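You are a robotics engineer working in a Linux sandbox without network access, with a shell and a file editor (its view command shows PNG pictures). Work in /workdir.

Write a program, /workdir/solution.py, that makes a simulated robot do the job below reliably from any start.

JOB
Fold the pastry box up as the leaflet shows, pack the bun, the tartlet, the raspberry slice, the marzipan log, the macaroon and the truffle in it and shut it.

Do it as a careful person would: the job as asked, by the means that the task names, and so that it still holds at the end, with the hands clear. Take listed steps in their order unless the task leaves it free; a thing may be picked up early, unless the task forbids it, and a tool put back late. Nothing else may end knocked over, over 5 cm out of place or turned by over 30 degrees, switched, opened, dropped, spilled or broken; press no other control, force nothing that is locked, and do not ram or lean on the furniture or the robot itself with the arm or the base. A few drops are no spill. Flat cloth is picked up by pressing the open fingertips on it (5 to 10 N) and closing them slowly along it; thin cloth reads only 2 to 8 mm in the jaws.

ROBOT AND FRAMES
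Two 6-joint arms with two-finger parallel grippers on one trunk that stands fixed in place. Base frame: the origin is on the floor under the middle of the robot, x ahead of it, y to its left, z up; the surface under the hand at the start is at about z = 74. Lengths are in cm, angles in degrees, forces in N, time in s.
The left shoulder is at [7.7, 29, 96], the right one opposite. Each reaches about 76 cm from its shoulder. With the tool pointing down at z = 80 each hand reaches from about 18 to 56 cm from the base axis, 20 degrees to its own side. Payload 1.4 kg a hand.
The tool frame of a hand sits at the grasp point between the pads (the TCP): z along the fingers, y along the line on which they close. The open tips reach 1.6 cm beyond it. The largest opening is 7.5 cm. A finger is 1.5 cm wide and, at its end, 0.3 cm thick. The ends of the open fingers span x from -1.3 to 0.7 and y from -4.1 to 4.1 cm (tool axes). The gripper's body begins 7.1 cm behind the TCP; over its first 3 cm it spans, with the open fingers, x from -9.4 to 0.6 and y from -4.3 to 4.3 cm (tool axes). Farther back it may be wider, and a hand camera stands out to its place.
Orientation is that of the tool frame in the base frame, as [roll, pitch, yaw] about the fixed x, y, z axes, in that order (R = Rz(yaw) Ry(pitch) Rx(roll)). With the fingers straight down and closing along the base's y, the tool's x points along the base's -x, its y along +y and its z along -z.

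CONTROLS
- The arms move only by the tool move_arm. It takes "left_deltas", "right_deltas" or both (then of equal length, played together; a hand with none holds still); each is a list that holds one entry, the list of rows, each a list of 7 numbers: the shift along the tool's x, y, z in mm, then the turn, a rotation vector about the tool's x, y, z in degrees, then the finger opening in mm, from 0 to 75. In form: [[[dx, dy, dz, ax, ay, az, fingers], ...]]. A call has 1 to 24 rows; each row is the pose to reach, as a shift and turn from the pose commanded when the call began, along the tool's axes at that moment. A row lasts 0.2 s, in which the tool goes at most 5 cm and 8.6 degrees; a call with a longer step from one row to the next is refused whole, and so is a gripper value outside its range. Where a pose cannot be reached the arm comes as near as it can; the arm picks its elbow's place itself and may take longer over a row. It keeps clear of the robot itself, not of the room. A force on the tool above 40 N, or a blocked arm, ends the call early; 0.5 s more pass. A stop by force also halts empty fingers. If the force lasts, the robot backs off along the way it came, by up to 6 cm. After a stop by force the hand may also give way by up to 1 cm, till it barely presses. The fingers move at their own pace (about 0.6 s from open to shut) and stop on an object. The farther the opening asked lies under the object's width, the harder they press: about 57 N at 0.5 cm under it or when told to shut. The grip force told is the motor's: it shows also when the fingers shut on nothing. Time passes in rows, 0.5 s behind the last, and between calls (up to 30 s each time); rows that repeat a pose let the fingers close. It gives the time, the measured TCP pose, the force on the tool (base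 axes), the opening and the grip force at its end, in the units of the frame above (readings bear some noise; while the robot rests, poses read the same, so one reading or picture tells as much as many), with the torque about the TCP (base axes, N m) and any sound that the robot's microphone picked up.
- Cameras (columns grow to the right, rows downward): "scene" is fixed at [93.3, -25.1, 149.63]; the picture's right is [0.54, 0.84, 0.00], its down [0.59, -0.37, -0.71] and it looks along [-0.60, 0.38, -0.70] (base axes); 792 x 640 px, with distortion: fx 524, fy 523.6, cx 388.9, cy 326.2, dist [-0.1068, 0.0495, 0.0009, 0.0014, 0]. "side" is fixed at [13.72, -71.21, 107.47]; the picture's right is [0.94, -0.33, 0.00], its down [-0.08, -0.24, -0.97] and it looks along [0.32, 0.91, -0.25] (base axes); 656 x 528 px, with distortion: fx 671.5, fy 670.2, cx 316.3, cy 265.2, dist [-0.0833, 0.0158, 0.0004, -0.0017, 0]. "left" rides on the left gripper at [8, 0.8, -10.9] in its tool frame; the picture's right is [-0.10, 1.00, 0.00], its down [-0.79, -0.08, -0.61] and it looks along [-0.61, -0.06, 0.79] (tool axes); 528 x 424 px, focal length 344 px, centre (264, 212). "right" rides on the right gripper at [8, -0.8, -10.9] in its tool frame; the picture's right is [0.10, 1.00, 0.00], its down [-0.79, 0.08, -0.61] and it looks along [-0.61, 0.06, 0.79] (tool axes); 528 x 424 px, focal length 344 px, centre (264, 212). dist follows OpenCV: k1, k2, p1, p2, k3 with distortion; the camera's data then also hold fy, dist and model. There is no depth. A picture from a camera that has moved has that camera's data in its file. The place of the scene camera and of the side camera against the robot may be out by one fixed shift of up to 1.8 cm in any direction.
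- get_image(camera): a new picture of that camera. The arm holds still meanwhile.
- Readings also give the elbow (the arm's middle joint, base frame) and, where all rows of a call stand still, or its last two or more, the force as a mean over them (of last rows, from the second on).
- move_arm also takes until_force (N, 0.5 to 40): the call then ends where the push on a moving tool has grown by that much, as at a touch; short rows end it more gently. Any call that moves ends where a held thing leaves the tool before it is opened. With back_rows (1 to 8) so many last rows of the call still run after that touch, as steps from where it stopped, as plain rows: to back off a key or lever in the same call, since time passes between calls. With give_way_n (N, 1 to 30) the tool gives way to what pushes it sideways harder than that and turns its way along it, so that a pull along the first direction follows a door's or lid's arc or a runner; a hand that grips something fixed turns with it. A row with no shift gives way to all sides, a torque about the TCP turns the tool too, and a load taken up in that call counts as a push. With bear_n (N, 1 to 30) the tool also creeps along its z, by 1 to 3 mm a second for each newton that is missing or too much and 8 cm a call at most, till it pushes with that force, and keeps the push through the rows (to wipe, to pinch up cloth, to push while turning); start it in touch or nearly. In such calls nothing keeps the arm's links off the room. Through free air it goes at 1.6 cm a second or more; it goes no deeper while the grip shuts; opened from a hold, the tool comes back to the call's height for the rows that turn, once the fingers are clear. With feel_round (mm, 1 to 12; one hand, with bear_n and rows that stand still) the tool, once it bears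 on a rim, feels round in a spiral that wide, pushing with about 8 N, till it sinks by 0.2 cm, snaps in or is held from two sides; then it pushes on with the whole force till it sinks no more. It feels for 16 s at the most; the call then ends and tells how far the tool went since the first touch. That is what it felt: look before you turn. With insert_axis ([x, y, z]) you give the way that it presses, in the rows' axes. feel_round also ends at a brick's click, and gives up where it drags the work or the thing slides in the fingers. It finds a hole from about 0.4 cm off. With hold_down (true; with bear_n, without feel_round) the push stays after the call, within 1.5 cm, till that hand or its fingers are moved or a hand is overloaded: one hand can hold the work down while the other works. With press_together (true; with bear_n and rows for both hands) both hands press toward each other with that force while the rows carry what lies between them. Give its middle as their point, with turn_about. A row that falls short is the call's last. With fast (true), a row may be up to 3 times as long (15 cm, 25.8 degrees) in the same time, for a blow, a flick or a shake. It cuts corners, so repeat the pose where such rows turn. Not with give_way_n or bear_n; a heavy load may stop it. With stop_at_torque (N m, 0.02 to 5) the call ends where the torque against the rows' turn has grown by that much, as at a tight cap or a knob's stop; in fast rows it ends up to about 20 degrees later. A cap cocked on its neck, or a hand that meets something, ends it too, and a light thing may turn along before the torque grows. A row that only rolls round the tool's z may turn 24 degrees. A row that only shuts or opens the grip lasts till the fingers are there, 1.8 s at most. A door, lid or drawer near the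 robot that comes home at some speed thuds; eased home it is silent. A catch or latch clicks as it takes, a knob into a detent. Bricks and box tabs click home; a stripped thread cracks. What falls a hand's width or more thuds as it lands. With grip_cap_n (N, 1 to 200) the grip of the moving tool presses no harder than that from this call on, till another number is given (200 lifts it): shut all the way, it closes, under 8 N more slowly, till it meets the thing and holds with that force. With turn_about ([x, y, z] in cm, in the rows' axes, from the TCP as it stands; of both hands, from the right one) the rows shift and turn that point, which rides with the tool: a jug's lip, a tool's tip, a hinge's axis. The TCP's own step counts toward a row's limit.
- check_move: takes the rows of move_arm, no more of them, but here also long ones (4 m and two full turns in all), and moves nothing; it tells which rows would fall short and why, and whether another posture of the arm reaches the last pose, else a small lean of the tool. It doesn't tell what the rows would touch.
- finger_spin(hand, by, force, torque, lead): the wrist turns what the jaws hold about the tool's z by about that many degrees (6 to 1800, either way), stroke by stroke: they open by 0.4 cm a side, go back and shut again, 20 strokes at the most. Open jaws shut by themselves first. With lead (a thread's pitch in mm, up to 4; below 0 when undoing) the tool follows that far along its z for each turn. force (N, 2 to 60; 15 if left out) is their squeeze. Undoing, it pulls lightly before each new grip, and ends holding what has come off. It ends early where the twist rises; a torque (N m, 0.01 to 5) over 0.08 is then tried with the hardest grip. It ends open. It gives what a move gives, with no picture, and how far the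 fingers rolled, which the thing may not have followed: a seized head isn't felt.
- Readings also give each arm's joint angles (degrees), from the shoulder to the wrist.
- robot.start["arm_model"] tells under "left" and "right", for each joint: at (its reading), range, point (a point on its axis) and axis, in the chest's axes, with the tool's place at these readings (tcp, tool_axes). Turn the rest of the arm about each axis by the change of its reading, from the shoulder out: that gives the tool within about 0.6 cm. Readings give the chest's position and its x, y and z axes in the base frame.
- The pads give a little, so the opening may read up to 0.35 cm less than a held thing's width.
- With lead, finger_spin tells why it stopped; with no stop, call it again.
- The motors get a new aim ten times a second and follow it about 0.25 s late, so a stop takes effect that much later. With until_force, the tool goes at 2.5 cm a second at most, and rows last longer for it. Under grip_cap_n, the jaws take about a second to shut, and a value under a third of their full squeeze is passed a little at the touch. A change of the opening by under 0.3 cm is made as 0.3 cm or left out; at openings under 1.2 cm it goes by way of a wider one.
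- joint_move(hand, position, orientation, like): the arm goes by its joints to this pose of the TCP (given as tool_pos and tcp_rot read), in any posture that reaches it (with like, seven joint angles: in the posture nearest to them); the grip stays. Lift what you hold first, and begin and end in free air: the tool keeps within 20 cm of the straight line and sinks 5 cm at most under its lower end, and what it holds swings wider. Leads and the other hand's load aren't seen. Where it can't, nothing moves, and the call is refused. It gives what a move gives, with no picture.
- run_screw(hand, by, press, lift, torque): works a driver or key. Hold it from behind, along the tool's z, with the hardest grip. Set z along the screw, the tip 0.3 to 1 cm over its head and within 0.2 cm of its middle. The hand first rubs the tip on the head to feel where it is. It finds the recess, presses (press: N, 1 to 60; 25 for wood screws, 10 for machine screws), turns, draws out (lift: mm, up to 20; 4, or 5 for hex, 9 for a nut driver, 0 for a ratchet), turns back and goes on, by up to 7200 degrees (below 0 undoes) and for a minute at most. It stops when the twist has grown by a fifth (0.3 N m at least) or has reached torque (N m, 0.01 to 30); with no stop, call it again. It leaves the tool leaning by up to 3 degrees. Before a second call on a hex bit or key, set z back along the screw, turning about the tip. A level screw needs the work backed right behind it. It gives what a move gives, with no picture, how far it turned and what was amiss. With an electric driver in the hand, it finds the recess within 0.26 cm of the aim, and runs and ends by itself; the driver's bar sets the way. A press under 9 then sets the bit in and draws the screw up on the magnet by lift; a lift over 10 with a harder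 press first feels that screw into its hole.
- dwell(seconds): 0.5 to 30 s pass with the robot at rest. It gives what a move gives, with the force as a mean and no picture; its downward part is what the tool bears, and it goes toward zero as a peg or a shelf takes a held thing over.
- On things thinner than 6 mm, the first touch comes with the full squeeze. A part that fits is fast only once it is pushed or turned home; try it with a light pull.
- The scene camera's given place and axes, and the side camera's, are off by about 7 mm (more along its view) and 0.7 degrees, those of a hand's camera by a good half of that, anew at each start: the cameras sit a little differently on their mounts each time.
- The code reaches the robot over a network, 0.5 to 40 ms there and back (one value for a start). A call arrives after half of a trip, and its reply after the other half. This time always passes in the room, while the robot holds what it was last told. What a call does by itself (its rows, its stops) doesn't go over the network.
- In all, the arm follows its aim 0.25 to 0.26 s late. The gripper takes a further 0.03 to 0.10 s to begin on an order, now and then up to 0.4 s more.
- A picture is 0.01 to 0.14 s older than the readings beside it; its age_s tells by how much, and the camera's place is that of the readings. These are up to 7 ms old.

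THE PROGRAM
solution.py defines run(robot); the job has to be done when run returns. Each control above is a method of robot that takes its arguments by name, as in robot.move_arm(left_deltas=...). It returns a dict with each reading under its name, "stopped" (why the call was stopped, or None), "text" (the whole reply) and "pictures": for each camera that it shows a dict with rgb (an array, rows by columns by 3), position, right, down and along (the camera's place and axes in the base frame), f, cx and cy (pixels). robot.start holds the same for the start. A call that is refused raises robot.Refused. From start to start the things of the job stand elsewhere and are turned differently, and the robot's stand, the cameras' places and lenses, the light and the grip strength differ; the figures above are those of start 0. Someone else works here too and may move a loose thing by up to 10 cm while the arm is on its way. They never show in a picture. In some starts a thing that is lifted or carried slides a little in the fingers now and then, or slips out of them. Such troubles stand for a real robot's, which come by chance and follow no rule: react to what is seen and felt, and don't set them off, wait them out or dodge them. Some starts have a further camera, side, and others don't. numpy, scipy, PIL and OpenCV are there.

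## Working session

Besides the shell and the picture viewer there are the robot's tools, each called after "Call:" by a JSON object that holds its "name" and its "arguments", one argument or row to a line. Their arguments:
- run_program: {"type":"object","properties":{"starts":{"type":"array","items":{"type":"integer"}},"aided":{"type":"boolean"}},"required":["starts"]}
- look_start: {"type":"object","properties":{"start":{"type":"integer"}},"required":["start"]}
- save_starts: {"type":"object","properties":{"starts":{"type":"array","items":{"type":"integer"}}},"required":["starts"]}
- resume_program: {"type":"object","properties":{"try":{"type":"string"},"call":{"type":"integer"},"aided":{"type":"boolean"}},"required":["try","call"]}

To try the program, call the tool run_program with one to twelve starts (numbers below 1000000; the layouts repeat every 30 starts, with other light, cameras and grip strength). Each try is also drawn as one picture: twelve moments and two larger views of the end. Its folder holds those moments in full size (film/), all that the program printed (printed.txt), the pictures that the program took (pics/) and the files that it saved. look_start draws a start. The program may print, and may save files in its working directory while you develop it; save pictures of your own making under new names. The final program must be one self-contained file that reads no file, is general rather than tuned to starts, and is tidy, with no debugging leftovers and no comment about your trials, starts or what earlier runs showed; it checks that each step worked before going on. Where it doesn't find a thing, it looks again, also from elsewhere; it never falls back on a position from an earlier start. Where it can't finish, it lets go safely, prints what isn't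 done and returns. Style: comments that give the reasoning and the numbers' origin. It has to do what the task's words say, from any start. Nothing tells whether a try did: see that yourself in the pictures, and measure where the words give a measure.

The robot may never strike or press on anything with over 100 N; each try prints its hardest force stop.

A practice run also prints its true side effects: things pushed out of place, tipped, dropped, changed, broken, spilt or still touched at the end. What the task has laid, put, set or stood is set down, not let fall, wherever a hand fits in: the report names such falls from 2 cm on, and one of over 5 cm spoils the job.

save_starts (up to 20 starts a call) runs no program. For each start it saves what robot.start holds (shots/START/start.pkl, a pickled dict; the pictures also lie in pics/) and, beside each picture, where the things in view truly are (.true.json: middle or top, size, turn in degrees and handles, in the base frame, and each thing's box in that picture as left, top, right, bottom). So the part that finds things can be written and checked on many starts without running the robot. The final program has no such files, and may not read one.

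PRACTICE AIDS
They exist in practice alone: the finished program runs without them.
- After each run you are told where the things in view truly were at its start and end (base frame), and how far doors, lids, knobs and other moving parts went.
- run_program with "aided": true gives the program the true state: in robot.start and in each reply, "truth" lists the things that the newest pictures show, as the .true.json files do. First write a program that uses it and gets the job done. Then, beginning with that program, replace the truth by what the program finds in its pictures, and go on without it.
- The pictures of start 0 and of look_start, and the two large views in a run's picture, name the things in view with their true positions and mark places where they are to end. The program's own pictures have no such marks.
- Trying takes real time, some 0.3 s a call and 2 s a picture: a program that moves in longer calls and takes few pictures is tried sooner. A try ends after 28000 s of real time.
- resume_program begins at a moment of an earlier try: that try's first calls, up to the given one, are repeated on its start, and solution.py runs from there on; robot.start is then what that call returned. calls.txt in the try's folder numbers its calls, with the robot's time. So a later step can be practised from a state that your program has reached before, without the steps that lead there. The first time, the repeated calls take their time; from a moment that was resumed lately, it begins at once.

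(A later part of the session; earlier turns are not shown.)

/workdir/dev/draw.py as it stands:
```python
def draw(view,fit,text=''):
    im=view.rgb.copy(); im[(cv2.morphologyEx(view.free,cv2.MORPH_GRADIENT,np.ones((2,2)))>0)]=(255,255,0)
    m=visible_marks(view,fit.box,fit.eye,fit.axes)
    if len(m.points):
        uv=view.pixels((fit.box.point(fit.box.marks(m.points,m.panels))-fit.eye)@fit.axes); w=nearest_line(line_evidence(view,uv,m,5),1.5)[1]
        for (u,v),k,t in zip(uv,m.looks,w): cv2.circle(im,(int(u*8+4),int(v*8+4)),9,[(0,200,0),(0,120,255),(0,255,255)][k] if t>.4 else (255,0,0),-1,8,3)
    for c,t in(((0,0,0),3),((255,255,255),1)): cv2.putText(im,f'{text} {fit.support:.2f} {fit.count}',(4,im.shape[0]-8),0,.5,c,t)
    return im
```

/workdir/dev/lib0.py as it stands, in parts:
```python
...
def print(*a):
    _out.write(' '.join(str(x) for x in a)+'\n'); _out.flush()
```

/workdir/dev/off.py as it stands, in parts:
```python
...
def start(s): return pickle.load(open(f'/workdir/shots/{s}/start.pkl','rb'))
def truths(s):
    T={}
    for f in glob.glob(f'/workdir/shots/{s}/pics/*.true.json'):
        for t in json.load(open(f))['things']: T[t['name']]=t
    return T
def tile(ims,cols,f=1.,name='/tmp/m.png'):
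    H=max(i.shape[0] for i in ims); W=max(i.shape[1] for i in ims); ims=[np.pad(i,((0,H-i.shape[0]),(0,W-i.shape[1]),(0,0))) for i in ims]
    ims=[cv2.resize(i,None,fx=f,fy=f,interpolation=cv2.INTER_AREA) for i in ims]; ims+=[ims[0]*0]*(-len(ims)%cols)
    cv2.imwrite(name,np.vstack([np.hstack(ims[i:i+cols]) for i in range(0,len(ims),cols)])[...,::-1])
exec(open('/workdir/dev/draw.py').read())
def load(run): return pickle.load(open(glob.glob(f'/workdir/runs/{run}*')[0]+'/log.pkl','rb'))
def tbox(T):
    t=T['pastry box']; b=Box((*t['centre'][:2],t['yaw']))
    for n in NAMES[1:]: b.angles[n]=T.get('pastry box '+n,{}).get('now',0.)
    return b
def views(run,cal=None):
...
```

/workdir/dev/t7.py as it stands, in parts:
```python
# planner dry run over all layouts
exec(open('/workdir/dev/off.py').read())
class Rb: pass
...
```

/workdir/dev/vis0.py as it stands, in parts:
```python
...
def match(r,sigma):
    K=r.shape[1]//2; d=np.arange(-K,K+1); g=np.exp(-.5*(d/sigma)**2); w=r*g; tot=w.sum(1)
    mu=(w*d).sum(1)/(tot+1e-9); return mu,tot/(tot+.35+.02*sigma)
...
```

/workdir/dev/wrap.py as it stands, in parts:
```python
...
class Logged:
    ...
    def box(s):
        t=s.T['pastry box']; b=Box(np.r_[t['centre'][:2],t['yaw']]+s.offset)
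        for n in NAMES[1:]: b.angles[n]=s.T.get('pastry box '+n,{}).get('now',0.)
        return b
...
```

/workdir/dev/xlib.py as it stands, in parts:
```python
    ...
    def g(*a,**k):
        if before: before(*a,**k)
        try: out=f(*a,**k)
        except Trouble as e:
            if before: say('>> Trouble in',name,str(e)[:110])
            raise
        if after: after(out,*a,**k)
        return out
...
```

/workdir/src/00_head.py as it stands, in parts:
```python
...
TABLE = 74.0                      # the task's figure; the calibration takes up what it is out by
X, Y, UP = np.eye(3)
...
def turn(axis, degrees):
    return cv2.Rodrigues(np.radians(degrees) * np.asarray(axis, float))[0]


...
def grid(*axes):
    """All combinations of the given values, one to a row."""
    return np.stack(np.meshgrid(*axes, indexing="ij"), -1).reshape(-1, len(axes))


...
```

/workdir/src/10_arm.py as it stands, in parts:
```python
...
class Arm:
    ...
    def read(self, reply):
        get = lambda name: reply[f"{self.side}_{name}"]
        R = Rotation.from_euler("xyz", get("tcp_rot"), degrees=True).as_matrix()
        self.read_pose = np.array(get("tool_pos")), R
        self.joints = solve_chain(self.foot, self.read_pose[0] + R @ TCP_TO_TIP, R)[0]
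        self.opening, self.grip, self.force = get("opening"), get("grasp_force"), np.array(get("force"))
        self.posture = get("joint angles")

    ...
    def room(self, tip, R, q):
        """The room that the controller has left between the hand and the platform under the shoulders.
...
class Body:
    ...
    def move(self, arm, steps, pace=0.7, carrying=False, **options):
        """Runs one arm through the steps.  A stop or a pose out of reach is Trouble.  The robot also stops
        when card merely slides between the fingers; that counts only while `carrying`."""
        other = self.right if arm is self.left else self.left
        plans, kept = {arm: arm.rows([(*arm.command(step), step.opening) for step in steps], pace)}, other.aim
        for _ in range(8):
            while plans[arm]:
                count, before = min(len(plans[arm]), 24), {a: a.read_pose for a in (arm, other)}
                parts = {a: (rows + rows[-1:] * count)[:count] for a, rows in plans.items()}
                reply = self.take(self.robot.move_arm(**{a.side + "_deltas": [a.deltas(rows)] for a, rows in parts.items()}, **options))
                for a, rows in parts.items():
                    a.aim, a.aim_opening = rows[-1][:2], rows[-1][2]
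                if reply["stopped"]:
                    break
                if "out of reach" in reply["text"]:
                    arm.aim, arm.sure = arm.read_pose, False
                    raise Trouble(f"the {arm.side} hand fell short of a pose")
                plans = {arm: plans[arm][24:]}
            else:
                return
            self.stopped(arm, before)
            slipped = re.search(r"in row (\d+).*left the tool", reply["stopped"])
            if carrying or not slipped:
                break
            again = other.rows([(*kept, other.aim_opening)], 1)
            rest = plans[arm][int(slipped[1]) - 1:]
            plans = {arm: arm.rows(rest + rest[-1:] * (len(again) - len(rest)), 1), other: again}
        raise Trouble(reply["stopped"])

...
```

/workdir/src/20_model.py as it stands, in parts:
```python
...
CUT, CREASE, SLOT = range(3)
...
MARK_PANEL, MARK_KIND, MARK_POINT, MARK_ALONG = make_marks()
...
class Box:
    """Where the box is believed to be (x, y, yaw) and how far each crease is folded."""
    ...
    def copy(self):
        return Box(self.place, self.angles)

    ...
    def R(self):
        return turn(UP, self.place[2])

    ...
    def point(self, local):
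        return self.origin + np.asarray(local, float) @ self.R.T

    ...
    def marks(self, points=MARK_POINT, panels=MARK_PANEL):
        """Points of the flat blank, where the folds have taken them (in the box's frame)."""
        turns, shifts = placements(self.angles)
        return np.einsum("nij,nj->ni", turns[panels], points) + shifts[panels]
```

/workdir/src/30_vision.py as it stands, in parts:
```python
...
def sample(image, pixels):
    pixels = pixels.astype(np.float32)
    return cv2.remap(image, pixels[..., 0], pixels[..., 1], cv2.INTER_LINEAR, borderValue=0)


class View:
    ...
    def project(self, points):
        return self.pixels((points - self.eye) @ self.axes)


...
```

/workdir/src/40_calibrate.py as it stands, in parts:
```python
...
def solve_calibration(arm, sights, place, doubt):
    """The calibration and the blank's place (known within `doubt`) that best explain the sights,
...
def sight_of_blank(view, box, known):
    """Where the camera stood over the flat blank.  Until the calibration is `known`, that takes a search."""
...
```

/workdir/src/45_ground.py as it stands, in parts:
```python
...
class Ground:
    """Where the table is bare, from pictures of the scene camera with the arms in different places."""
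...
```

```bash
cd /workdir && f=runs/062_start22/out.txt; awk '$1>=26 && $1<=38' $f | cut -c1-120; echo; awk '$1>=95 && $1<=107' $f | cut -c1-120; echo;  awk '$1>=114 && $1<=126' $f | cut -c1-120; echo; awk '$1>=312 && $1<=330' runs/062_start14/out.txt | cut -c1-120
```

```text
27 l -10.8,-0.2,1.39 z3,-0 o7.50 g0 f-0,0,2
28 l -11.2,-0.2,0.90 z2,-0 o7.50 g0 f0,0,-3
29 l -11.8,0.1,-0.62 z1,1 o7.49 g0 f-1,-0,22
30 l -11.9,-0.0,-0.64 z1,1 o5.64 g8 f1,0,22 B=1 lS=1
31 l -11.3,0.1,-0.49 z3,1 o5.64 g8 f-3,1,24
32 l -11.1,0.1,0.13 z-10,1 o5.57 g13 f-9,1,22 lS=17
33 l -11.1,0.2,0.13 z-10,1 o5.57 g13 f-9,1,22
34 l -10.9,0.1,0.66 z-21,0 o5.45 g7 f-8,1,21 lS=30
35 l -10.9,0.1,0.66 z-21,0 o5.45 g7 f-7,1,21
36 l -11.4,0.0,1.00 z-32,0 o4.39 g14 f-3,1,16 lS=34 @40.0,15.9,-16.9 t0
37 l -11.4,0.0,1.01 z-32,0 o4.39 g14 f-3,1,16
38 l -10.8,-0.2,1.71 z-31,-0 o4.12 g0 f-5,0,3 lS=15

95 l 10.9,-0.0,8.02 z-2,-0 o7.50 g0 f-2,1,1
97 l 11.2,-0.1,1.38 z-2,-0 o7.50 g0 f1,-0,3
98 l 10.9,-0.1,1.02 z-2,-0 o7.50 g0 f1,1,-1
99 l 10.9,0.1,-0.73 z-2,1 o7.50 g0 f0,0,22
100 l 10.9,-0.1,-0.73 z-3,1 o5.66 g8 f-4,1,22 @38.6,21.7,-2.9 t0
101 l 10.6,-0.1,-0.90 z-4,1 o5.36 g11 f6,0,21
102 l 10.4,-0.2,-0.59 z4,0 o5.30 g9 f9,0,21 rS=11
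103 l 10.4,-0.2,-0.60 z4,0 o5.30 g9 f7,1,21
104 l 10.2,-0.2,-0.35 z10,0 o5.28 g7 f8,1,22 rS=18
105 l 10.3,-0.2,-0.35 z10,0 o5.28 g8 f7,1,21
106 l 11.2,-0.3,0.56 z12,-0 o4.03 g0 f-6,1,-0 rS=5
107 l 10.7,-0.1,6.44 z-0,0 o7.50 g0 f-9,-0,-2

114 l 11.0,-0.2,7.92 z-2,-0 o7.45 g0 f3,1,2
116 l 11.1,-0.3,1.43 z-2,-0 o7.45 g0 f-2,1,1
117 l 10.9,-0.3,1.09 z-2,-0 o7.45 g0 f-0,0,0
118 l 10.9,-0.1,-0.71 z-2,1 o7.43 g0 f2,0,21
119 l 11.0,-0.0,-0.73 z-3,1 o5.53 g0 f-6,1,21
120 l 10.5,-0.1,-0.93 z-4,1 o5.26 g12 f3,1,21
121 l 10.4,-0.1,-0.58 z4,0 o5.24 g10 f9,1,21 rS=13
122 l 10.4,-0.1,-0.58 z4,0 o5.24 g10 f7,1,22
123 l 10.3,-0.1,-0.36 z9,0 o5.22 g10 f9,0,22 rS=16
124 l 10.3,-0.1,-0.37 z9,0 o5.22 g9 f7,1,22
125 l 11.4,-0.1,0.52 z11,-0 o4.03 g0 f-6,0,-0 rS=4 @38.1,21.8,-3.9 t0
126 l 10.9,-0.2,6.39 z-1,0 o7.47 g0 f1,-0,-2

313 l 0.0,-15.3,1.32 z0,2 o7.50 g0 f0,-0,2
314 l -0.0,-15.3,0.83 z-0,2 o7.50 g0 f3,-1,1
315 l -0.0,-15.6,-0.34 z0,2 o7.47 g0 f-3,2,24
316 l 0.0,-15.1,-0.32 z-0,2 o6.79 g6 f1,-0,23 @36.3,30.0,-0.3 t0
317 l 0.1,-14.8,-0.32 z0,3 o6.64 g15 f-1,-5,23
318 l -0.1,-14.6,0.30 z-0,-10 o6.50 g6 f1,-7,23 T=10 I=9 rFE=78
319 l -0.1,-14.6,0.30 z-0,-10 o6.50 g5 f2,-7,23
320 l -0.3,-14.9,1.11 z-0,-23 o5.67 g0 f2,-0,1 T=1 I=-0 rS=86 rFE=92 @36.6,30.3,-1.3 t0
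321 l -0.2,-14.5,0.81 z0,-22 o5.59 g0 f-1,-3,21 rFE=93
321 r -10.5,-75.9,21.84 z-0,0 o0.00 g46 f-1,1,0
322 l -0.2,-14.5,0.81 z0,-22 o5.59 g0 f-1,-3,21
322 r -10.5,-75.9,21.84 z-0,0 o0.00 g46 f-1,2,-1
323 l -0.2,-14.3,1.25 z0,-30 o5.56 g0 f-6,-2,22 rS=92 rFE=110 @36.6,30.3,-2.3 t0
324 l -0.2,-14.3,1.23 z0,-30 o5.56 g0 f-8,-2,22
325 l -0.8,-14.2,2.38 z-1,-43 o5.49 g0 f-10,-2,30 rFE=111 @36.7,30.2,-1.3 t0
326 l -0.7,-14.2,2.37 z-0,-43 o5.49 g0 f-11,-2,29
327 l -0.3,-14.8,3.41 z0,-47 o5.62 g0 f-4,-0,11
328 l -0.7,-14.5,6.41 z0,1 o7.50 g0 f-0,0,-2 rS=82 rFE=76 @37.1,30.2,-0.3 t0
329 l -0.7,-14.3,10.30 z1,2 o7.50 g0 f-1,1,-2
330 l -0.8,-14.4,10.55 z0,2 o7.50 g0 f-4,2,-2
```

```bash
cd /workdir && cat > dev/pinches.py <<'EOF'
import sys,glob,pickle,re
import numpy as np
exec(open('/workdir/dev/off.py').read())
for d in sorted(glob.glob('/workdir/runs/'+sys.argv[1]+'*')):
    L=open(d+'/out.txt').read().split('\n'); on=False; row=[]
    for l in L:
        if l.startswith('>>'):
            if on and not 'Trouble' in l: print(d[-2:],' '.join(row)); on=False
            if re.match(r'>> \d+ pinch_up',l): on=True; row=[' '.join(l.split()[1:2]+l.split()[3:4]),'|']; last=None
            if 'Trouble' in l and on: row.append('TROUBLE')
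        elif on:
            if 'NOTE' in l: row.append('<left>' if 'left the' in l else '<40>' if '40 N' in l else '<?>'); continue
            m=re.match(r'(\d+) l \S+,(\S+) z(\S+),(\S+) o(\S+) g(\S+) f\S+,(\S+?)( .*)?$',l)
            if m and float(m[7])>9 and float(m[5])<7.4:
                roll=max(abs(float(m[3])),abs(float(m[4]))); ang=' '.join(x for x in (m[8] or '').split() if '=' in x)
                if roll!=last or ang: row.append(f"[r{roll:.0f} o{m[5]} g{m[6]} {ang}]".replace(' ]',']'))
                last=roll
EOF
python dev/pinches.py 062 | cut -c1-330
```

```text
14 24 H-9,0f1 | [r2 o5.59 g8 lS=1] [r3 o5.38 g12] [r9 o5.33 g9 lS=14] [r20 o4.78 g10 lS=25] [r31 o4.33 g12 lS=34]
14 44 H-9,0f1 | [r2 o5.69 g12] [r3 o5.62 g7] [r10 o4.90 g11 lS=30] [r20 o4.39 g12 lS=36] [r30 o4.36 g10 lS=47]
14 92 H9,0f-1 | <40> TROUBLE
14 107 H9,0f-1 | [r3 o5.50 g1 F=1] [r4 o5.26 g10] [r4 o5.23 g8 rS=11] [r10 o4.98 g10 rS=17]
14 126 H9,0f1 | [r3 o5.62 g9 rS=6] [r4 o5.25 g12] [r5 o5.20 g10 rS=17] [r12 o4.95 g11 rS=24]
14 143 H9,0f1 | <40> TROUBLE
14 158 H9,0f1 | [r3 o5.51 g3] [r4 o5.28 g11] [r8 o4.98 g11 rS=25] [r20 o4.41 g11 rS=35] [r30 o4.39 g10 rS=45]
14 310 H0,-13f-1 | [r2 o6.79 g6] [r3 o6.64 g15] [r10 o6.50 g6 T=10 I=9 rFE=78] <left> [r22 o5.59 g0 rFE=93] [r30 o5.56 g0 rS=92 rFE=110] [r43 o5.49 g0 rFE=111] [r47 o5.62 g0]
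14 335 H0,-13f-1 | [r2 o6.79 g6] [r3 o6.60 g13] [r10 o6.47 g6 T=10 I=9 rFE=78] [r22 o6.32 g4 T=19 I=14 rS=84 rFE=99] <left> [r31 o5.68 g0 rS=91 rFE=113] [r43 o5.62 g0 rS=92 rFE=115] [r43 o5.62 g0 rFE=116]
14 361 H0,-13f-1 | [r2 o6.79 g4] [r3 o6.53 g9] [r11 o5.90 g8 T=15 I=7] [r21 o5.84 g4 T=20 I=10 rFE=90] <left> [r32 o5.66 g0 rS=87 rFE=110] [r43 o5.66 g0 rS=69 rFE=137 rBE=89] [r43 o5.64 g0 rFE=137]
14 387 H0,-13f-1 | [r2 o6.80 g6 lFE=75 lBE=90] [r3 o6.53 g8] [r11 o5.99 g8 T=16 I=7] [r22 o5.62 g6 T=23 I=12 rS=75 rFE=94] [r32 o5.69 g0 T=9 I=-1 rS=81 rFE=120] [r44 o5.67 g0 rS=66 rFE=146]
14 410 H0,-13f-1 | [r2 o6.79 g7] [r3 o6.55 g10] [r11 o6.23 g10 T=20 I=6] [r22 o5.79 g4 T=28 I=11 rS=74 rFE=98] <left> [r32 o5.58 g0 rS=78 rFE=114] [r44 o5.56 g0 rS=68 rFE=151]
14 436 H0,-13f-1 | [r2 o6.80 g5] [r3 o6.62 g14] [r10 o5.73 g8 T=21 I=6] [r21 o5.62 g1 T=29 I=11 rS=69 rFE=98] [r32 o5.56 g0 T=36 I=12 rS=75 rFE=129] [r43 o5.49 g0 T=16 I=-0 rS=65 rFE=153]
14 459 H0,-13f-1 | [r2 o6.76 g5] [r3 o6.51 g9] [r11 o6.15 g8 T=27 I=6] [r10 o6.15 g7] [r22 o5.41 g5 T=35 I=10 rS=69 rFE=97] <left> [r32 o4.93 g0 rFE=110] [r44 o4.91 g0 rS=70 rFE=147]
14 485 H0,-13f-1 | [r2 o6.77 g5] [r3 o6.55 g11] [r10 o6.16 g7 T=28 I=6] [r22 o5.10 g5 T=35 I=9 rS=71] [r33 o5.01 g0 T=30 I=7 rS=73 rFE=116 lBE=89] [r33 o4.98 g0 T=18 I=0] [r45 o4.95 g0 rS=68 rFE=150]
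14 508 H0,-13f-1 | [r2 o6.75 g3] [r3 o6.47 g7] [r11 o5.56 g8 T=29 I=6 lFE=75] [r21 o5.17 g5 T=36 I=10 rFE=93] <left> [r33 o4.94 g0 rFE=111] [r44 o4.91 g0 rS=71 rFE=144]
14 534 H0,-13f-1 | [r2 o6.79 g5] [r3 o6.51 g8] [r10 o5.82 g7 T=28 I=10] [r22 o4.77 g6 T=36 I=13 rS=71 rFE=92] [r22 o5.02 g0 T=31 I=9 rFE=91] [r34 o5.01 g0 T=19 I=4 rS=72 rFE=121] [r45 o4.99 g0 rS=69 rFE=149]
22 24 H-9,0f1 | [r1 o5.64 g8 B=1 lS=1] [r3 o5.64 g8] [r10 o5.57 g13 lS=17] [r21 o5.45 g7 lS=30] [r32 o4.39 g14 lS=34]
22 44 H-9,0f1 | [r1 o5.64 g9 F=1 B=0 lS=17] [r3 o5.28 g11] [r10 o5.15 g12 lS=32] [r21 o4.39 g7 lS=38] [r31 o4.33 g13 lS=48]
22 93 H9,0f-1 | [r3 o5.66 g8] [r4 o5.36 g11] [r4 o5.30 g9 rS=11] [r10 o5.28 g7 rS=18]
22 112 H9,0f-1 | [r3 o5.53 g0] [r4 o5.26 g12] [r4 o5.24 g10 rS=13] [r9 o5.22 g10 rS=16]
22 131 H9,0f-1 | [r3 o5.74 g13 rS=5] [r4 o5.49 g10] [r4 o5.47 g8 rS=13] [r10 o5.43 g14 rS=17]
22 150 H9,0f-1 | [r3 o5.49 g1 rS=7] [r4 o5.22 g11] [r4 o5.19 g9 rS=16] [r9 o5.13 g14 rS=23]
22 169 H9,0f1 | [r3 o5.55 g4] [r4 o5.24 g9] [r8 o5.15 g13 rS=25] [r20 o5.04 g7 rS=37] [r20 o4.45 g10 rS=31] [r30 o4.45 g10 rS=41]
26 24 H-9,0f1 | [r2 o5.67 g10] [r3 o5.49 g9] [r10 o5.39 g13 lS=16] [r20 o5.30 g9 lS=28] [r32 o4.43 g9 lS=35] <left>
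26 47 H-9,0f1 | [r2 o5.64 g10 F=1] [r3 o5.24 g9] [r9 o5.12 g10 lS=31] [r21 o4.31 g14 lS=41] [r31 o4.28 g12 lS=51]
26 95 H9,0f1 | [r3 o5.55 g3 rS=2] [r4 o5.30 g10] [r5 o5.24 g8 rS=11] [r11 o5.21 g14 rS=18]
26 114 H9,0f1 | [r3 o5.55 g3] [r4 o5.39 g8] [r9 o5.30 g12 rS=21] [r21 o4.43 g15 rS=26] [r30 o4.34 g10 rS=35] <left>
26 138 H9,0f1 | <40> TROUBLE
t7 24 H9,0f1 | <40> TROUBLE
t7 38 H9,0f1 | [r3 o5.68 g10] [r4 o5.68 g9] [r8 o5.60 g8 rS=16] [r19 o5.48 g8 rS=29] [r31 o4.60 g3 rS=36] [r32 o4.36 g10]
t7 59 H9,0f1 | [r3 o5.64 g8 rS=17] [r4 o5.28 g9] [r9 o5.12 g11 rS=32] [r20 o4.32 g15 rS=41] [r30 o4.28 g13 rS=52] [r31 o4.24 g13]
t7 109 H-9,0f-1 | [r2 o5.60 g7 F=1] [r3 o5.52 g12] [r9 o5.44 g9 lS=15] [r20 o5.36 g12 lS=27] [r30 o3.92 g0 lS=12]
t7 130 H-9,0f-1 | [r2 o5.64 g8 rS=82 lS=13] [r3 o5.52 g12] [r9 o5.40 g14 lS=28] [r21 o4.48 g10 lS=32] [r31 o4.44 g8 lS=42]
```

```bash
cd /workdir && awk '($1>=26 && $1<=33) || /NOTE (2[6-9]|3[0-3]) /' runs/062_start7/out.txt | cut -c1-200; echo; awk '($1>=95 && $1<=102) || /NOTE (9[5-9]|10[0-2]) /' runs/062_start14/out.txt | cut -c1-200; echo;  awk '($1>=146 && $1<=153) || /NOTE (14[6-9]|15[0-3]) /' runs/062_start14/out.txt | cut -c1-200; python - <<'EOF'
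exec(open('/workdir/dev/off.py').read())
log=load('062_start7')
for n,name,k,rep,st,T in log:
    if n in(29,30,31): print(n,{a:(np.round(b,1).tolist()[0][:3] if 'deltas' in a else b) for a,b in k.items()},rep['stopped'],rep['t'])
EOF
```

```text
27 l 11.2,-0.1,1.39 z-2,-0 o7.48 g0 f-2,2,1
28 l 10.8,0.1,1.09 z-2,0 o7.48 g0 f-0,1,0
29 l 11.0,-0.1,-0.56 z-2,-0 o7.44 g0 f-1,1,21
   NOTE 30 stopped in row 2 (left hand): the force on the tool passed its limit at 40 N (the readings are from after the stop); the commanded pose is now the measured one
30 l 11.2,0.0,-0.16 z-2,0 o7.08 g0 f0,0,2 rS=1
31 l 11.2,0.1,7.02 z-3,0 o7.48 g0 f1,-1,-1
32 l 11.1,0.2,10.21 z-2,0 o7.48 g0 f-1,1,-2
33 l 11.2,0.2,10.64 z-3,0 o7.48 g0 f-1,-0,-0

96 l 11.2,0.1,1.48 z-2,-0 o7.50 g0 f1,0,1
97 l 11.0,0.1,1.18 z-2,-0 o7.50 g0 f-3,-0,0
98 l 11.0,0.3,-0.45 z-2,1 o7.49 g0 f-3,0,22
   NOTE 99 stopped in row 2 (left hand): the force on the tool passed its limit at 40 N (the readings are from after the stop); the commanded pose is now the measured one
99 l 11.0,0.1,-0.22 z-3,-0 o6.04 g0 f3,-0,1 rS=1
100 l 11.2,0.2,7.06 z-3,0 o7.45 g0 f-5,1,-1
101 l 11.1,-0.1,10.32 z-3,0 o7.45 g0 f-2,0,-2
102 l 11.1,0.1,10.70 z-3,0 o7.45 g0 f3,-0,-1

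147 l 11.2,0.0,1.34 z-2,0 o7.49 g0 f3,-1,-0
148 l 10.9,0.0,1.16 z-2,0 o7.49 g0 f-3,1,-2
149 l 11.0,-0.1,-0.39 z-2,-0 o7.50 g0 f-3,1,24
   NOTE 150 stopped in row 2 (left hand): the force on the tool passed its limit at 40 N (the readings are from after the stop); the commanded pose is now the measured one
150 l 11.2,-0.0,-0.14 z-3,0 o5.50 g0 f-1,0,1 rS=11 @35.8,27.9,-1.3 t0
151 l 11.4,-0.1,7.18 z-3,0 o7.47 g0 f0,-0,-1
152 l 11.4,-0.1,10.18 z-2,-1 o7.47 g0 f-0,-0,-2
153 l 11.3,-0.1,10.59 z-3,-0 o7.47 g0 f-1,-0,-2
29 {'left_deltas': [[0.1, 0.5, 6.0, 0.0, 0.0, 0.0, 75.0], [0.2, 0.9, 12.0, 0.0, 0.0, 0.0, 75.0], [0.6, -0.2, 20.7, 0.3, -0.2, 0.0, 75.0]]} None 56.9
30 {'left_deltas': [[0.5, 0.7, 1.1, 1.3, -0.0, -0.0, 55.0], [0.5, 0.7, 1.1, 1.3, -0.0, -0.0, 55.0], [0.5, 0.7, 1.1, 1.3, -0.0, -0.0, 55.0]]} stopped in row 2 (left hand): the force on the tool passed its limit at 40 N (the readings are from after the stop); the commanded pose is now the measured one 57.7
31 {'left_deltas': [[-0.0, -0.2, -3.0, 0.0, 0.0, 0.0, 75.0], [-0.0, -0.2, -3.0, 0.0, 0.0, 0.0, 75.0], [-0.0, -0.2, -3.0, 0.0, 0.0, 0.0, 75.0]], 'grip_cap_n': 200} None 60.0
```

```bash
cd /workdir && cat dev/draw.py; cat > dev/t9.py <<'EOF'
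exec(open('/workdir/dev/off.py').read())
run,a,b=sys.argv[1],int(sys.argv[2]),int(sys.argv[3]); log=load(run); ims=[]; sights=[]; cal=np.zeros(15)
for n,c,v,tb,arm in views(run):
    if a<=n<=b and c=='right':
        st=log[n-log[0][0]][4]; box=Box(st['place'],st['angles'])
        fit=sight_of_blank(v,box,len(sights)>2)
        if fit.support>.65:
            sights.append((v,fit)); cal,place,mis=solve_calibration(arm,sights,box.place,[.01]*3)
        print(n,'tip',v.tip,'support %.2f count %d'%(fit.support,fit.count),'mis',mis if sights else '',cal[:9].round(1))
        ims.append(draw(v,fit.box,fit.eye,fit.axes))
tile(ims,3,.8)
EOF
python dev/t9.py 062_start7 193 206
```

```text
def draw(view,fit,text=''):
    im=view.rgb.copy(); im[(cv2.morphologyEx(view.free,cv2.MORPH_GRADIENT,np.ones((2,2)))>0)]=(255,255,0)
    m=visible_marks(view,fit.box,fit.eye,fit.axes)
    if len(m.points):
        uv=view.pixels((fit.box.point(fit.box.marks(m.points,m.panels))-fit.eye)@fit.axes); w=nearest_line(line_evidence(view,uv,m,5),1.5)[1]
        for (u,v),k,t in zip(uv,m.looks,w): cv2.circle(im,(int(u*8+4),int(v*8+4)),9,[(0,200,0),(0,120,255),(0,255,255)][k] if t>.4 else (255,0,0),-1,8,3)
    for c,t in(((0,0,0),3),((255,255,255),1)): cv2.putText(im,f'{text} {fit.support:.2f} {fit.count}',(4,im.shape[0]-8),0,.5,c,t)
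    return im
197 tip [42.89 12.16 86.26] support 0.69 count 282 mis [0.1] [-0.   0.2  0.1  2.6  0.4  4.2  1.5  0.  -0. ]Traceback (most recent call last):
  File "/workdir/dev/t9.py", line 10, in <module>
    ims.append(draw(v,fit.box,fit.eye,fit.axes))
               ~~~~^^^^^^^^^^^^^^^^^^^^^^^^^^^^
TypeError: draw() takes from 2 to 3 positional arguments but 4 were given
```

View /tmp/m.png

```text
The path /tmp/m.png does not exist. Please provide a valid path.
```

```bash
cd /workdir && sed -i 's/draw(v,fit.box,fit.eye,fit.axes)/draw(v,fit,str(n))/' dev/t9.py && python dev/t9.py 062_start7 193 206
```

```text
197 tip [42.89 12.16 86.26] support 0.69 count 282 mis [0.1] [-0.   0.2  0.1  2.6  0.4  4.2  1.5  0.  -0. ]
199 tip [31.78 11.82 85.1 ] support 0.90 count 167 mis [1.09 2.23] [ 0.4  0.2  0.1  2.9 -0.1  3.2  1.7 -0.7  0. ]
202 tip [43.11 11.08 84.4 ] support 0.70 count 83 mis [5.02 0.19 0.45] [-0.2  0.3  0.2  1.7 -0.3  2.5  0.2 -1.8 -0.4]
204 tip [37.3   7.89 85.16] support 0.95 count 92 mis [3.01 1.17 8.44 0.56] [ 0.3  0.1  0.1  2.2 -0.3  2.4  1.2 -0.7  0. ]
206 tip [33.81 16.65 85.46] support 0.85 count 213 mis [4.54 0.68 8.88 0.63 0.77] [ 0.5  0.3  0.2  1.7 -0.8  2.2  0.9 -0.8 -0.1]
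```

View /tmp/m.png

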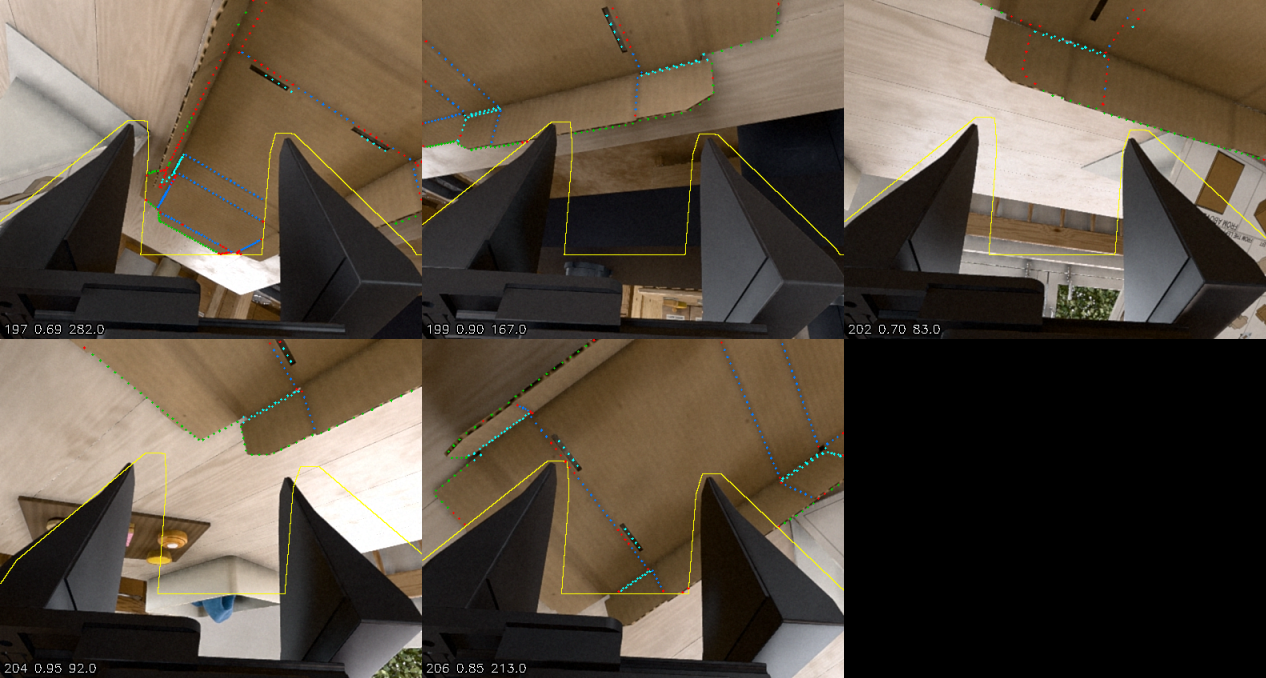

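```bash
cd /workdir && cat > /tmp/a.py <<'EOF'
exec(open('/workdir/dev/off.py').read())
log=load('062_start14'); last=None
for n,name,k,rep,st,T in log:
    p=[np.round(T[x]['centre'][:2],1).tolist() for x in('pastry board','bun','tartlet') if x in T]
    if p!=last: print(n,name,p,st and st['place'].round(0)); last=p
m=pickle.load(open('/workdir/runs/062_start14/marks.pkl','rb')); d=pickle.loads(m['bearings'][1]); import zlib
g=Ground.__new__(Ground); g.__dict__.update(pickle.loads(zlib.decompress(d['extra']['ground'])))
im=np.stack([np.clip(g.room[0]*20+128,0,255),np.where(g.room[0]>0,200,0),g.board*255],-1).astype(np.uint8); im=cv2.resize(im,None,fx=3,fy=3,interpolation=0)
px=lambda p:(int((p[1]+45)*6),int((p[0]-5)*6))
for n,name,k,rep,st,T in log:
    if n in(78,82,83,84,85) :
        print(n,name,st['place'].round(0),tbox(T).place, len(k.get('left_deltas',[[]])[0]))
        b=tbox(T)
        for p in b.point(b.marks()[MARK_KIND==CUT]): cv2.circle(im,px(p),1,(255,255,255),-1)
T=truths(14); t=T['pastry board']
c=np.array(t['centre']); R=turn(UP,t['yaw']); print(t['size'])
cv2.polylines(im,[np.array([px(c+R@np.array([a*t['size'][0]/2,b*t['size'][1]/2,0])) for a,b in((1,1),(1,-1),(-1,-1),(-1,1))])],True,(0,0,0),1)
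sc=[rep for n,name,k,rep,st,T in log if name=='get_image' and k['camera']=='scene']
tile([im[::-1,::-1]]+[cv2.resize(s['pictures']['scene']['rgb'],None,fx=.8,fy=.8) for s in sc[-1:]],2,.9)
EOF
python /tmp/a.py
```

```text
1 move_arm [[33.3, -6.6], [27.3, 1.1], [36.8, 2.6]] None
83 move_arm [[33.3, -6.6], [28.0, -0.4], [37.5, 1.0]] [ 42.  25. -87.]
84 move_arm [[33.3, -6.6], [29.5, -2.7], [38.9, -1.6]] [ 42.  25. -87.]
259 move_arm [[35.3, -10.6], [29.5, -2.7], [38.9, -1.6]] [36. 30. -1.]
78 move_arm [ 42.  25. -86.] [ 41.3  25.3 -86. ] 21
82 move_arm [ 42.  25. -87.] [ 41.2  25.5 -86. ] 6
83 move_arm [ 42.  25. -87.] [ 33.6  22.6 -61. ] 24
84 move_arm [ 42.  25. -87.] [ 36.3  26.8 -12. ] 24
85 move_arm [ 42.  25. -87.] [37.1 27.4 -1. ] 6
[20.0, 27.0, 0.8]
```

View /tmp/m.png

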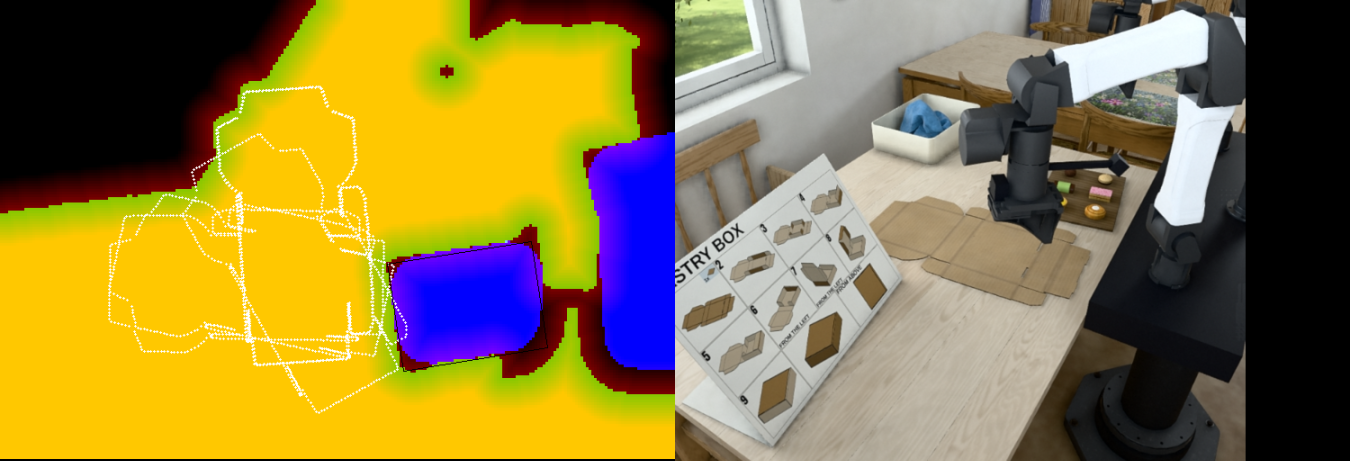

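```bash
cd /workdir && python - <<'EOF'
exec(open('/workdir/dev/off.py').read())
for s in (14,3,8,10,4,12):
    T=truths(s); print(s,[ (k,np.round(v['centre'],0).tolist(),v.get('size'),v.get('yaw')) for k,v in T.items() if not k.startswith('pastry box ') and k not in('bun','tartlet','raspberry slice','marzipan log','macaroon','truffle')], np.round(start(s)['pictures']['scene']['position']))
EOF
cat dev/t6.py
```

```text
14 [('pastry box', [41.0, 25.0, 74.0], [18.3, 16.3, 0.3], -86.0), ('pastry board', [33.0, -7.0, 74.0], [20.0, 27.0, 0.8], 9.0)] [  5. 106. 144.]
3 [('pastry box', [38.0, 30.0, 74.0], [18.3, 16.3, 0.3], -104.0)] [-28. -46. 149.]
8 [('pastry box', [35.0, 22.0, 74.0], [18.3, 16.3, 0.3], -97.0), ('pastry board', [42.0, -9.0, 74.0], [20.0, 27.0, 0.8], -111.0)] [ -4.  90. 149.]
10 [('pastry box', [42.0, 25.0, 74.0], [18.3, 16.3, 0.3], -88.0)] [  5. 120. 186.]
4 [('pastry box', [44.0, 24.0, 74.0], [18.3, 16.3, 0.3], -102.0), ('pastry board', [48.0, -4.0, 74.0], [20.0, 27.0, 0.8], -86.0)] [  6. -46. 177.]
12 [('pastry box', [41.0, 25.0, 74.0], [18.3, 16.3, 0.3], -108.0)] [ 12.  92. 161.]
exec(open('/workdir/dev/off.py').read())
ims=[]
def pic(V,box,text):
    g=Ground(V,box); cells=grid(g.XS,g.YS,[TABLE]).reshape(len(g.XS),len(g.YS),3)
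    im=sample(V[-1].rgb,V[-1].project(cells)).copy(); o=g.room[0]<0; im[o]=im[o]*.55+np.array([0,0,110]); o=g.room[1]<0; im[o]=im[o]*.7+np.array([70,0,0]); im[g.board,1]=160; im[np.argmin(abs(g.XS-g.edge))]=255
    im=cv2.resize(im[::-1,::-1],None,fx=1.25,fy=1.25); cv2.putText(im,f'{text} {g.edge:.0f}',(3,18),0,.6,(255,0,0),2); return im
for s in sys.argv[1:]:
    if '_' in s:
        V=[v for n,c,v,b,arm in views(s,cal=-1) if c=='scene']; b=Box(load(s)[-1][4]['place'])
    else:
        st=start(int(s)); V=[View(st['pictures']['scene'],None,[Arm(h,st) for h in('left','right')])]; T=truths(int(s)); b=Box((*T['pastry box']['centre'][:2],T['pastry box']['yaw']))
    f=find_box(V[-1:],b,4,6,1,play=(.01,.01)); t=time.time(); ims.append(pic(V,f.box,s))
print(time.time()-t)
tile(ims,6)
```

```bash
cd /workdir && cat > /tmp/a.py <<'EOF'
exec(open('/workdir/dev/off.py').read())
m=pickle.load(open('/workdir/runs/062_start14/marks.pkl','rb')); d=pickle.loads(m['bearings'][1]); import zlib
g=Ground.__new__(Ground); g.__dict__.update(pickle.loads(zlib.decompress(d['extra']['ground'])))
V=[v for n,c,v,b,arm in views('062_start14') if c=='scene']; v=V[-1]; v.eye,v.axes=d['extra']['mount']
cells=grid(np.arange(5,90,.15),np.arange(-20,80,.15),[TABLE]).reshape(567,667,3)
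im=sample(v.rgb,v.project(cells)).copy(); o=cv2.resize(g.room[0][:,50:],(667,567))<0; im[cv2.morphologyEx(np.uint8(o),cv2.MORPH_GRADIENT,np.ones((2,2)))>0]=(255,0,0)
for x in range(10,90,10): im[int((x-5)/.15),::6]=0
for y in range(-10,80,10): im[::6,int((y+20)/.15)]=0
H=[v.rgb for n,c,v,b,arm in views('062_start14') if c=='left' and n<93]
tile([im[::-1,::-1],np.vstack([np.hstack([cv2.resize(h,None,fx=.42,fy=.42) for h in H[k:k+3]]) for k in(0,3,6)])],2,1)
EOF
python /tmp/a.py
```

```text
(no output)
```

View /tmp/m.png

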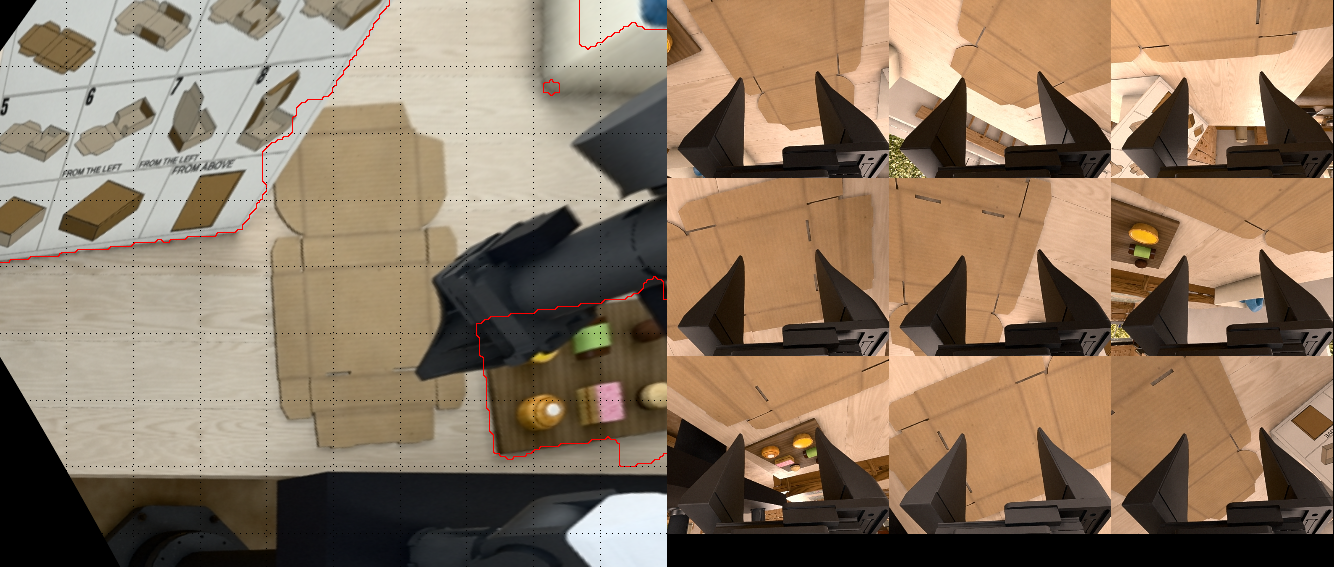

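```bash
cd /workdir && grep -n -A28 'def fold_ear\|def ear_step' dev/old_50_fold.py | head -70; cat dev/top2.py; python dev/top2.py 2 3 4 6 8 9 10 12 14 15 17 18 20 23 27 29
```

```text
115:def ear_step(sx, sy, flip, angle, z, opening, loaded=False):
116-    corner, along = np.array([9.15 * sx, 7.82 * sy, 0]), turn(UP, angle * sx * sy) @ (sy * Y)
117-    R = pointing_down(flip * np.cross(UP, along))
118-    tip = corner + along * (2.2 if flip > 0 else 4.6) + z * UP
119-    return Step(tip, R, opening, -3 * UP, corner, 0.6 * sy * X) if loaded else Step(tip, R, opening)
120-
121-
122:def fold_ear(job, arm, sx, sy, flip, top=142, hold=8):
123-    pose = lambda *a: ear_step(sx, sy, flip, *a)
124-    approach(job, arm, pose(0, 7, 3))
125-    act(job, arm, [pose(0, 1.1, 3)] + [pose(0, 1.1, 0)] * 3)
126-    act(job, arm, [pose(a, 1.1, 0, True) for a in np.linspace(0, top, 22)])
127-    job.wait(hold)
128-    rest = 0.62 * (top - 6)
129-    act(job, arm, [pose(a, 1.1, 0, True) for a in np.linspace(top, rest, 8)] + [pose(rest, 1.1, 2)] * 3 + [pose(rest, 9, 2)])
130-
131-
132-def slide(job, arm, hinge, places):
133-    """Takes the box by a standing side wall and slides it through the places."""
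134-    approach(job, arm, hinge.gripping(90, 4, 8))
135-    act(job, arm, [hinge.gripping(90, 4, 1.6)] + [hinge.gripping(90, 0, 1.6)] * 3)
136-    steps, last = [], job.box.place
137-    for place in places:
138-        count = int(max(np.linalg.norm((place - last)[:2]) / 1.5, abs(place[2] - last[2]) / 4)) + 1
139-        steps += [Box(last + (place - last) * k / count).step(hinge.gripping(90, 0, 1.6)) for k in range(1, count + 1)]
140-        last = place
141-    job.move(arm, steps)
142-    job.box.place = last
143-    act(job, arm, [hinge.gripping(90, 3, 1.6)] * 2 + [hinge.gripping(90, 3, 9)])
144-
145-
146-def way(angle):
147-    """The direction of a front panel that is folded this far from flat."""
148-    return np.array([0, -cos(angle), sin(angle)])
149-
150-
exec(open('/workdir/dev/off.py').read())
def rectify(view,S=3.2,X=(0,90),Y=(-45,70),z=74.):
    xs=np.arange(X[1],X[0],-1/S); ys=np.arange(Y[1],Y[0],-1/S)
    P=np.stack([*np.meshgrid(xs,ys,indexing='ij'),np.full((len(xs),len(ys)),z)],-1)
    return sample(view.rgb,view.project(P))
if __name__=='__main__':
    ims=[]
    for s in map(int,sys.argv[1:]):
        st=start(s); S=3.3; im=rectify(View(st['pictures']['scene']),S).copy()
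        f=lambda x,y:(int((70-y)*S),int((90-x)*S))
        for x in range(10,90,10): cv2.line(im,f(x,70),f(x,-45),(0,0,255) if x==30 else (120,120,255),1)
        for y in range(-40,70,20): cv2.line(im,f(0,y),f(90,y),(0,0,255) if y==0 else (120,120,255),1)
        cv2.putText(im,str(s),(3,18),0,.7,(255,0,0),2); ims.append(im)
    tile(ims,5)
```

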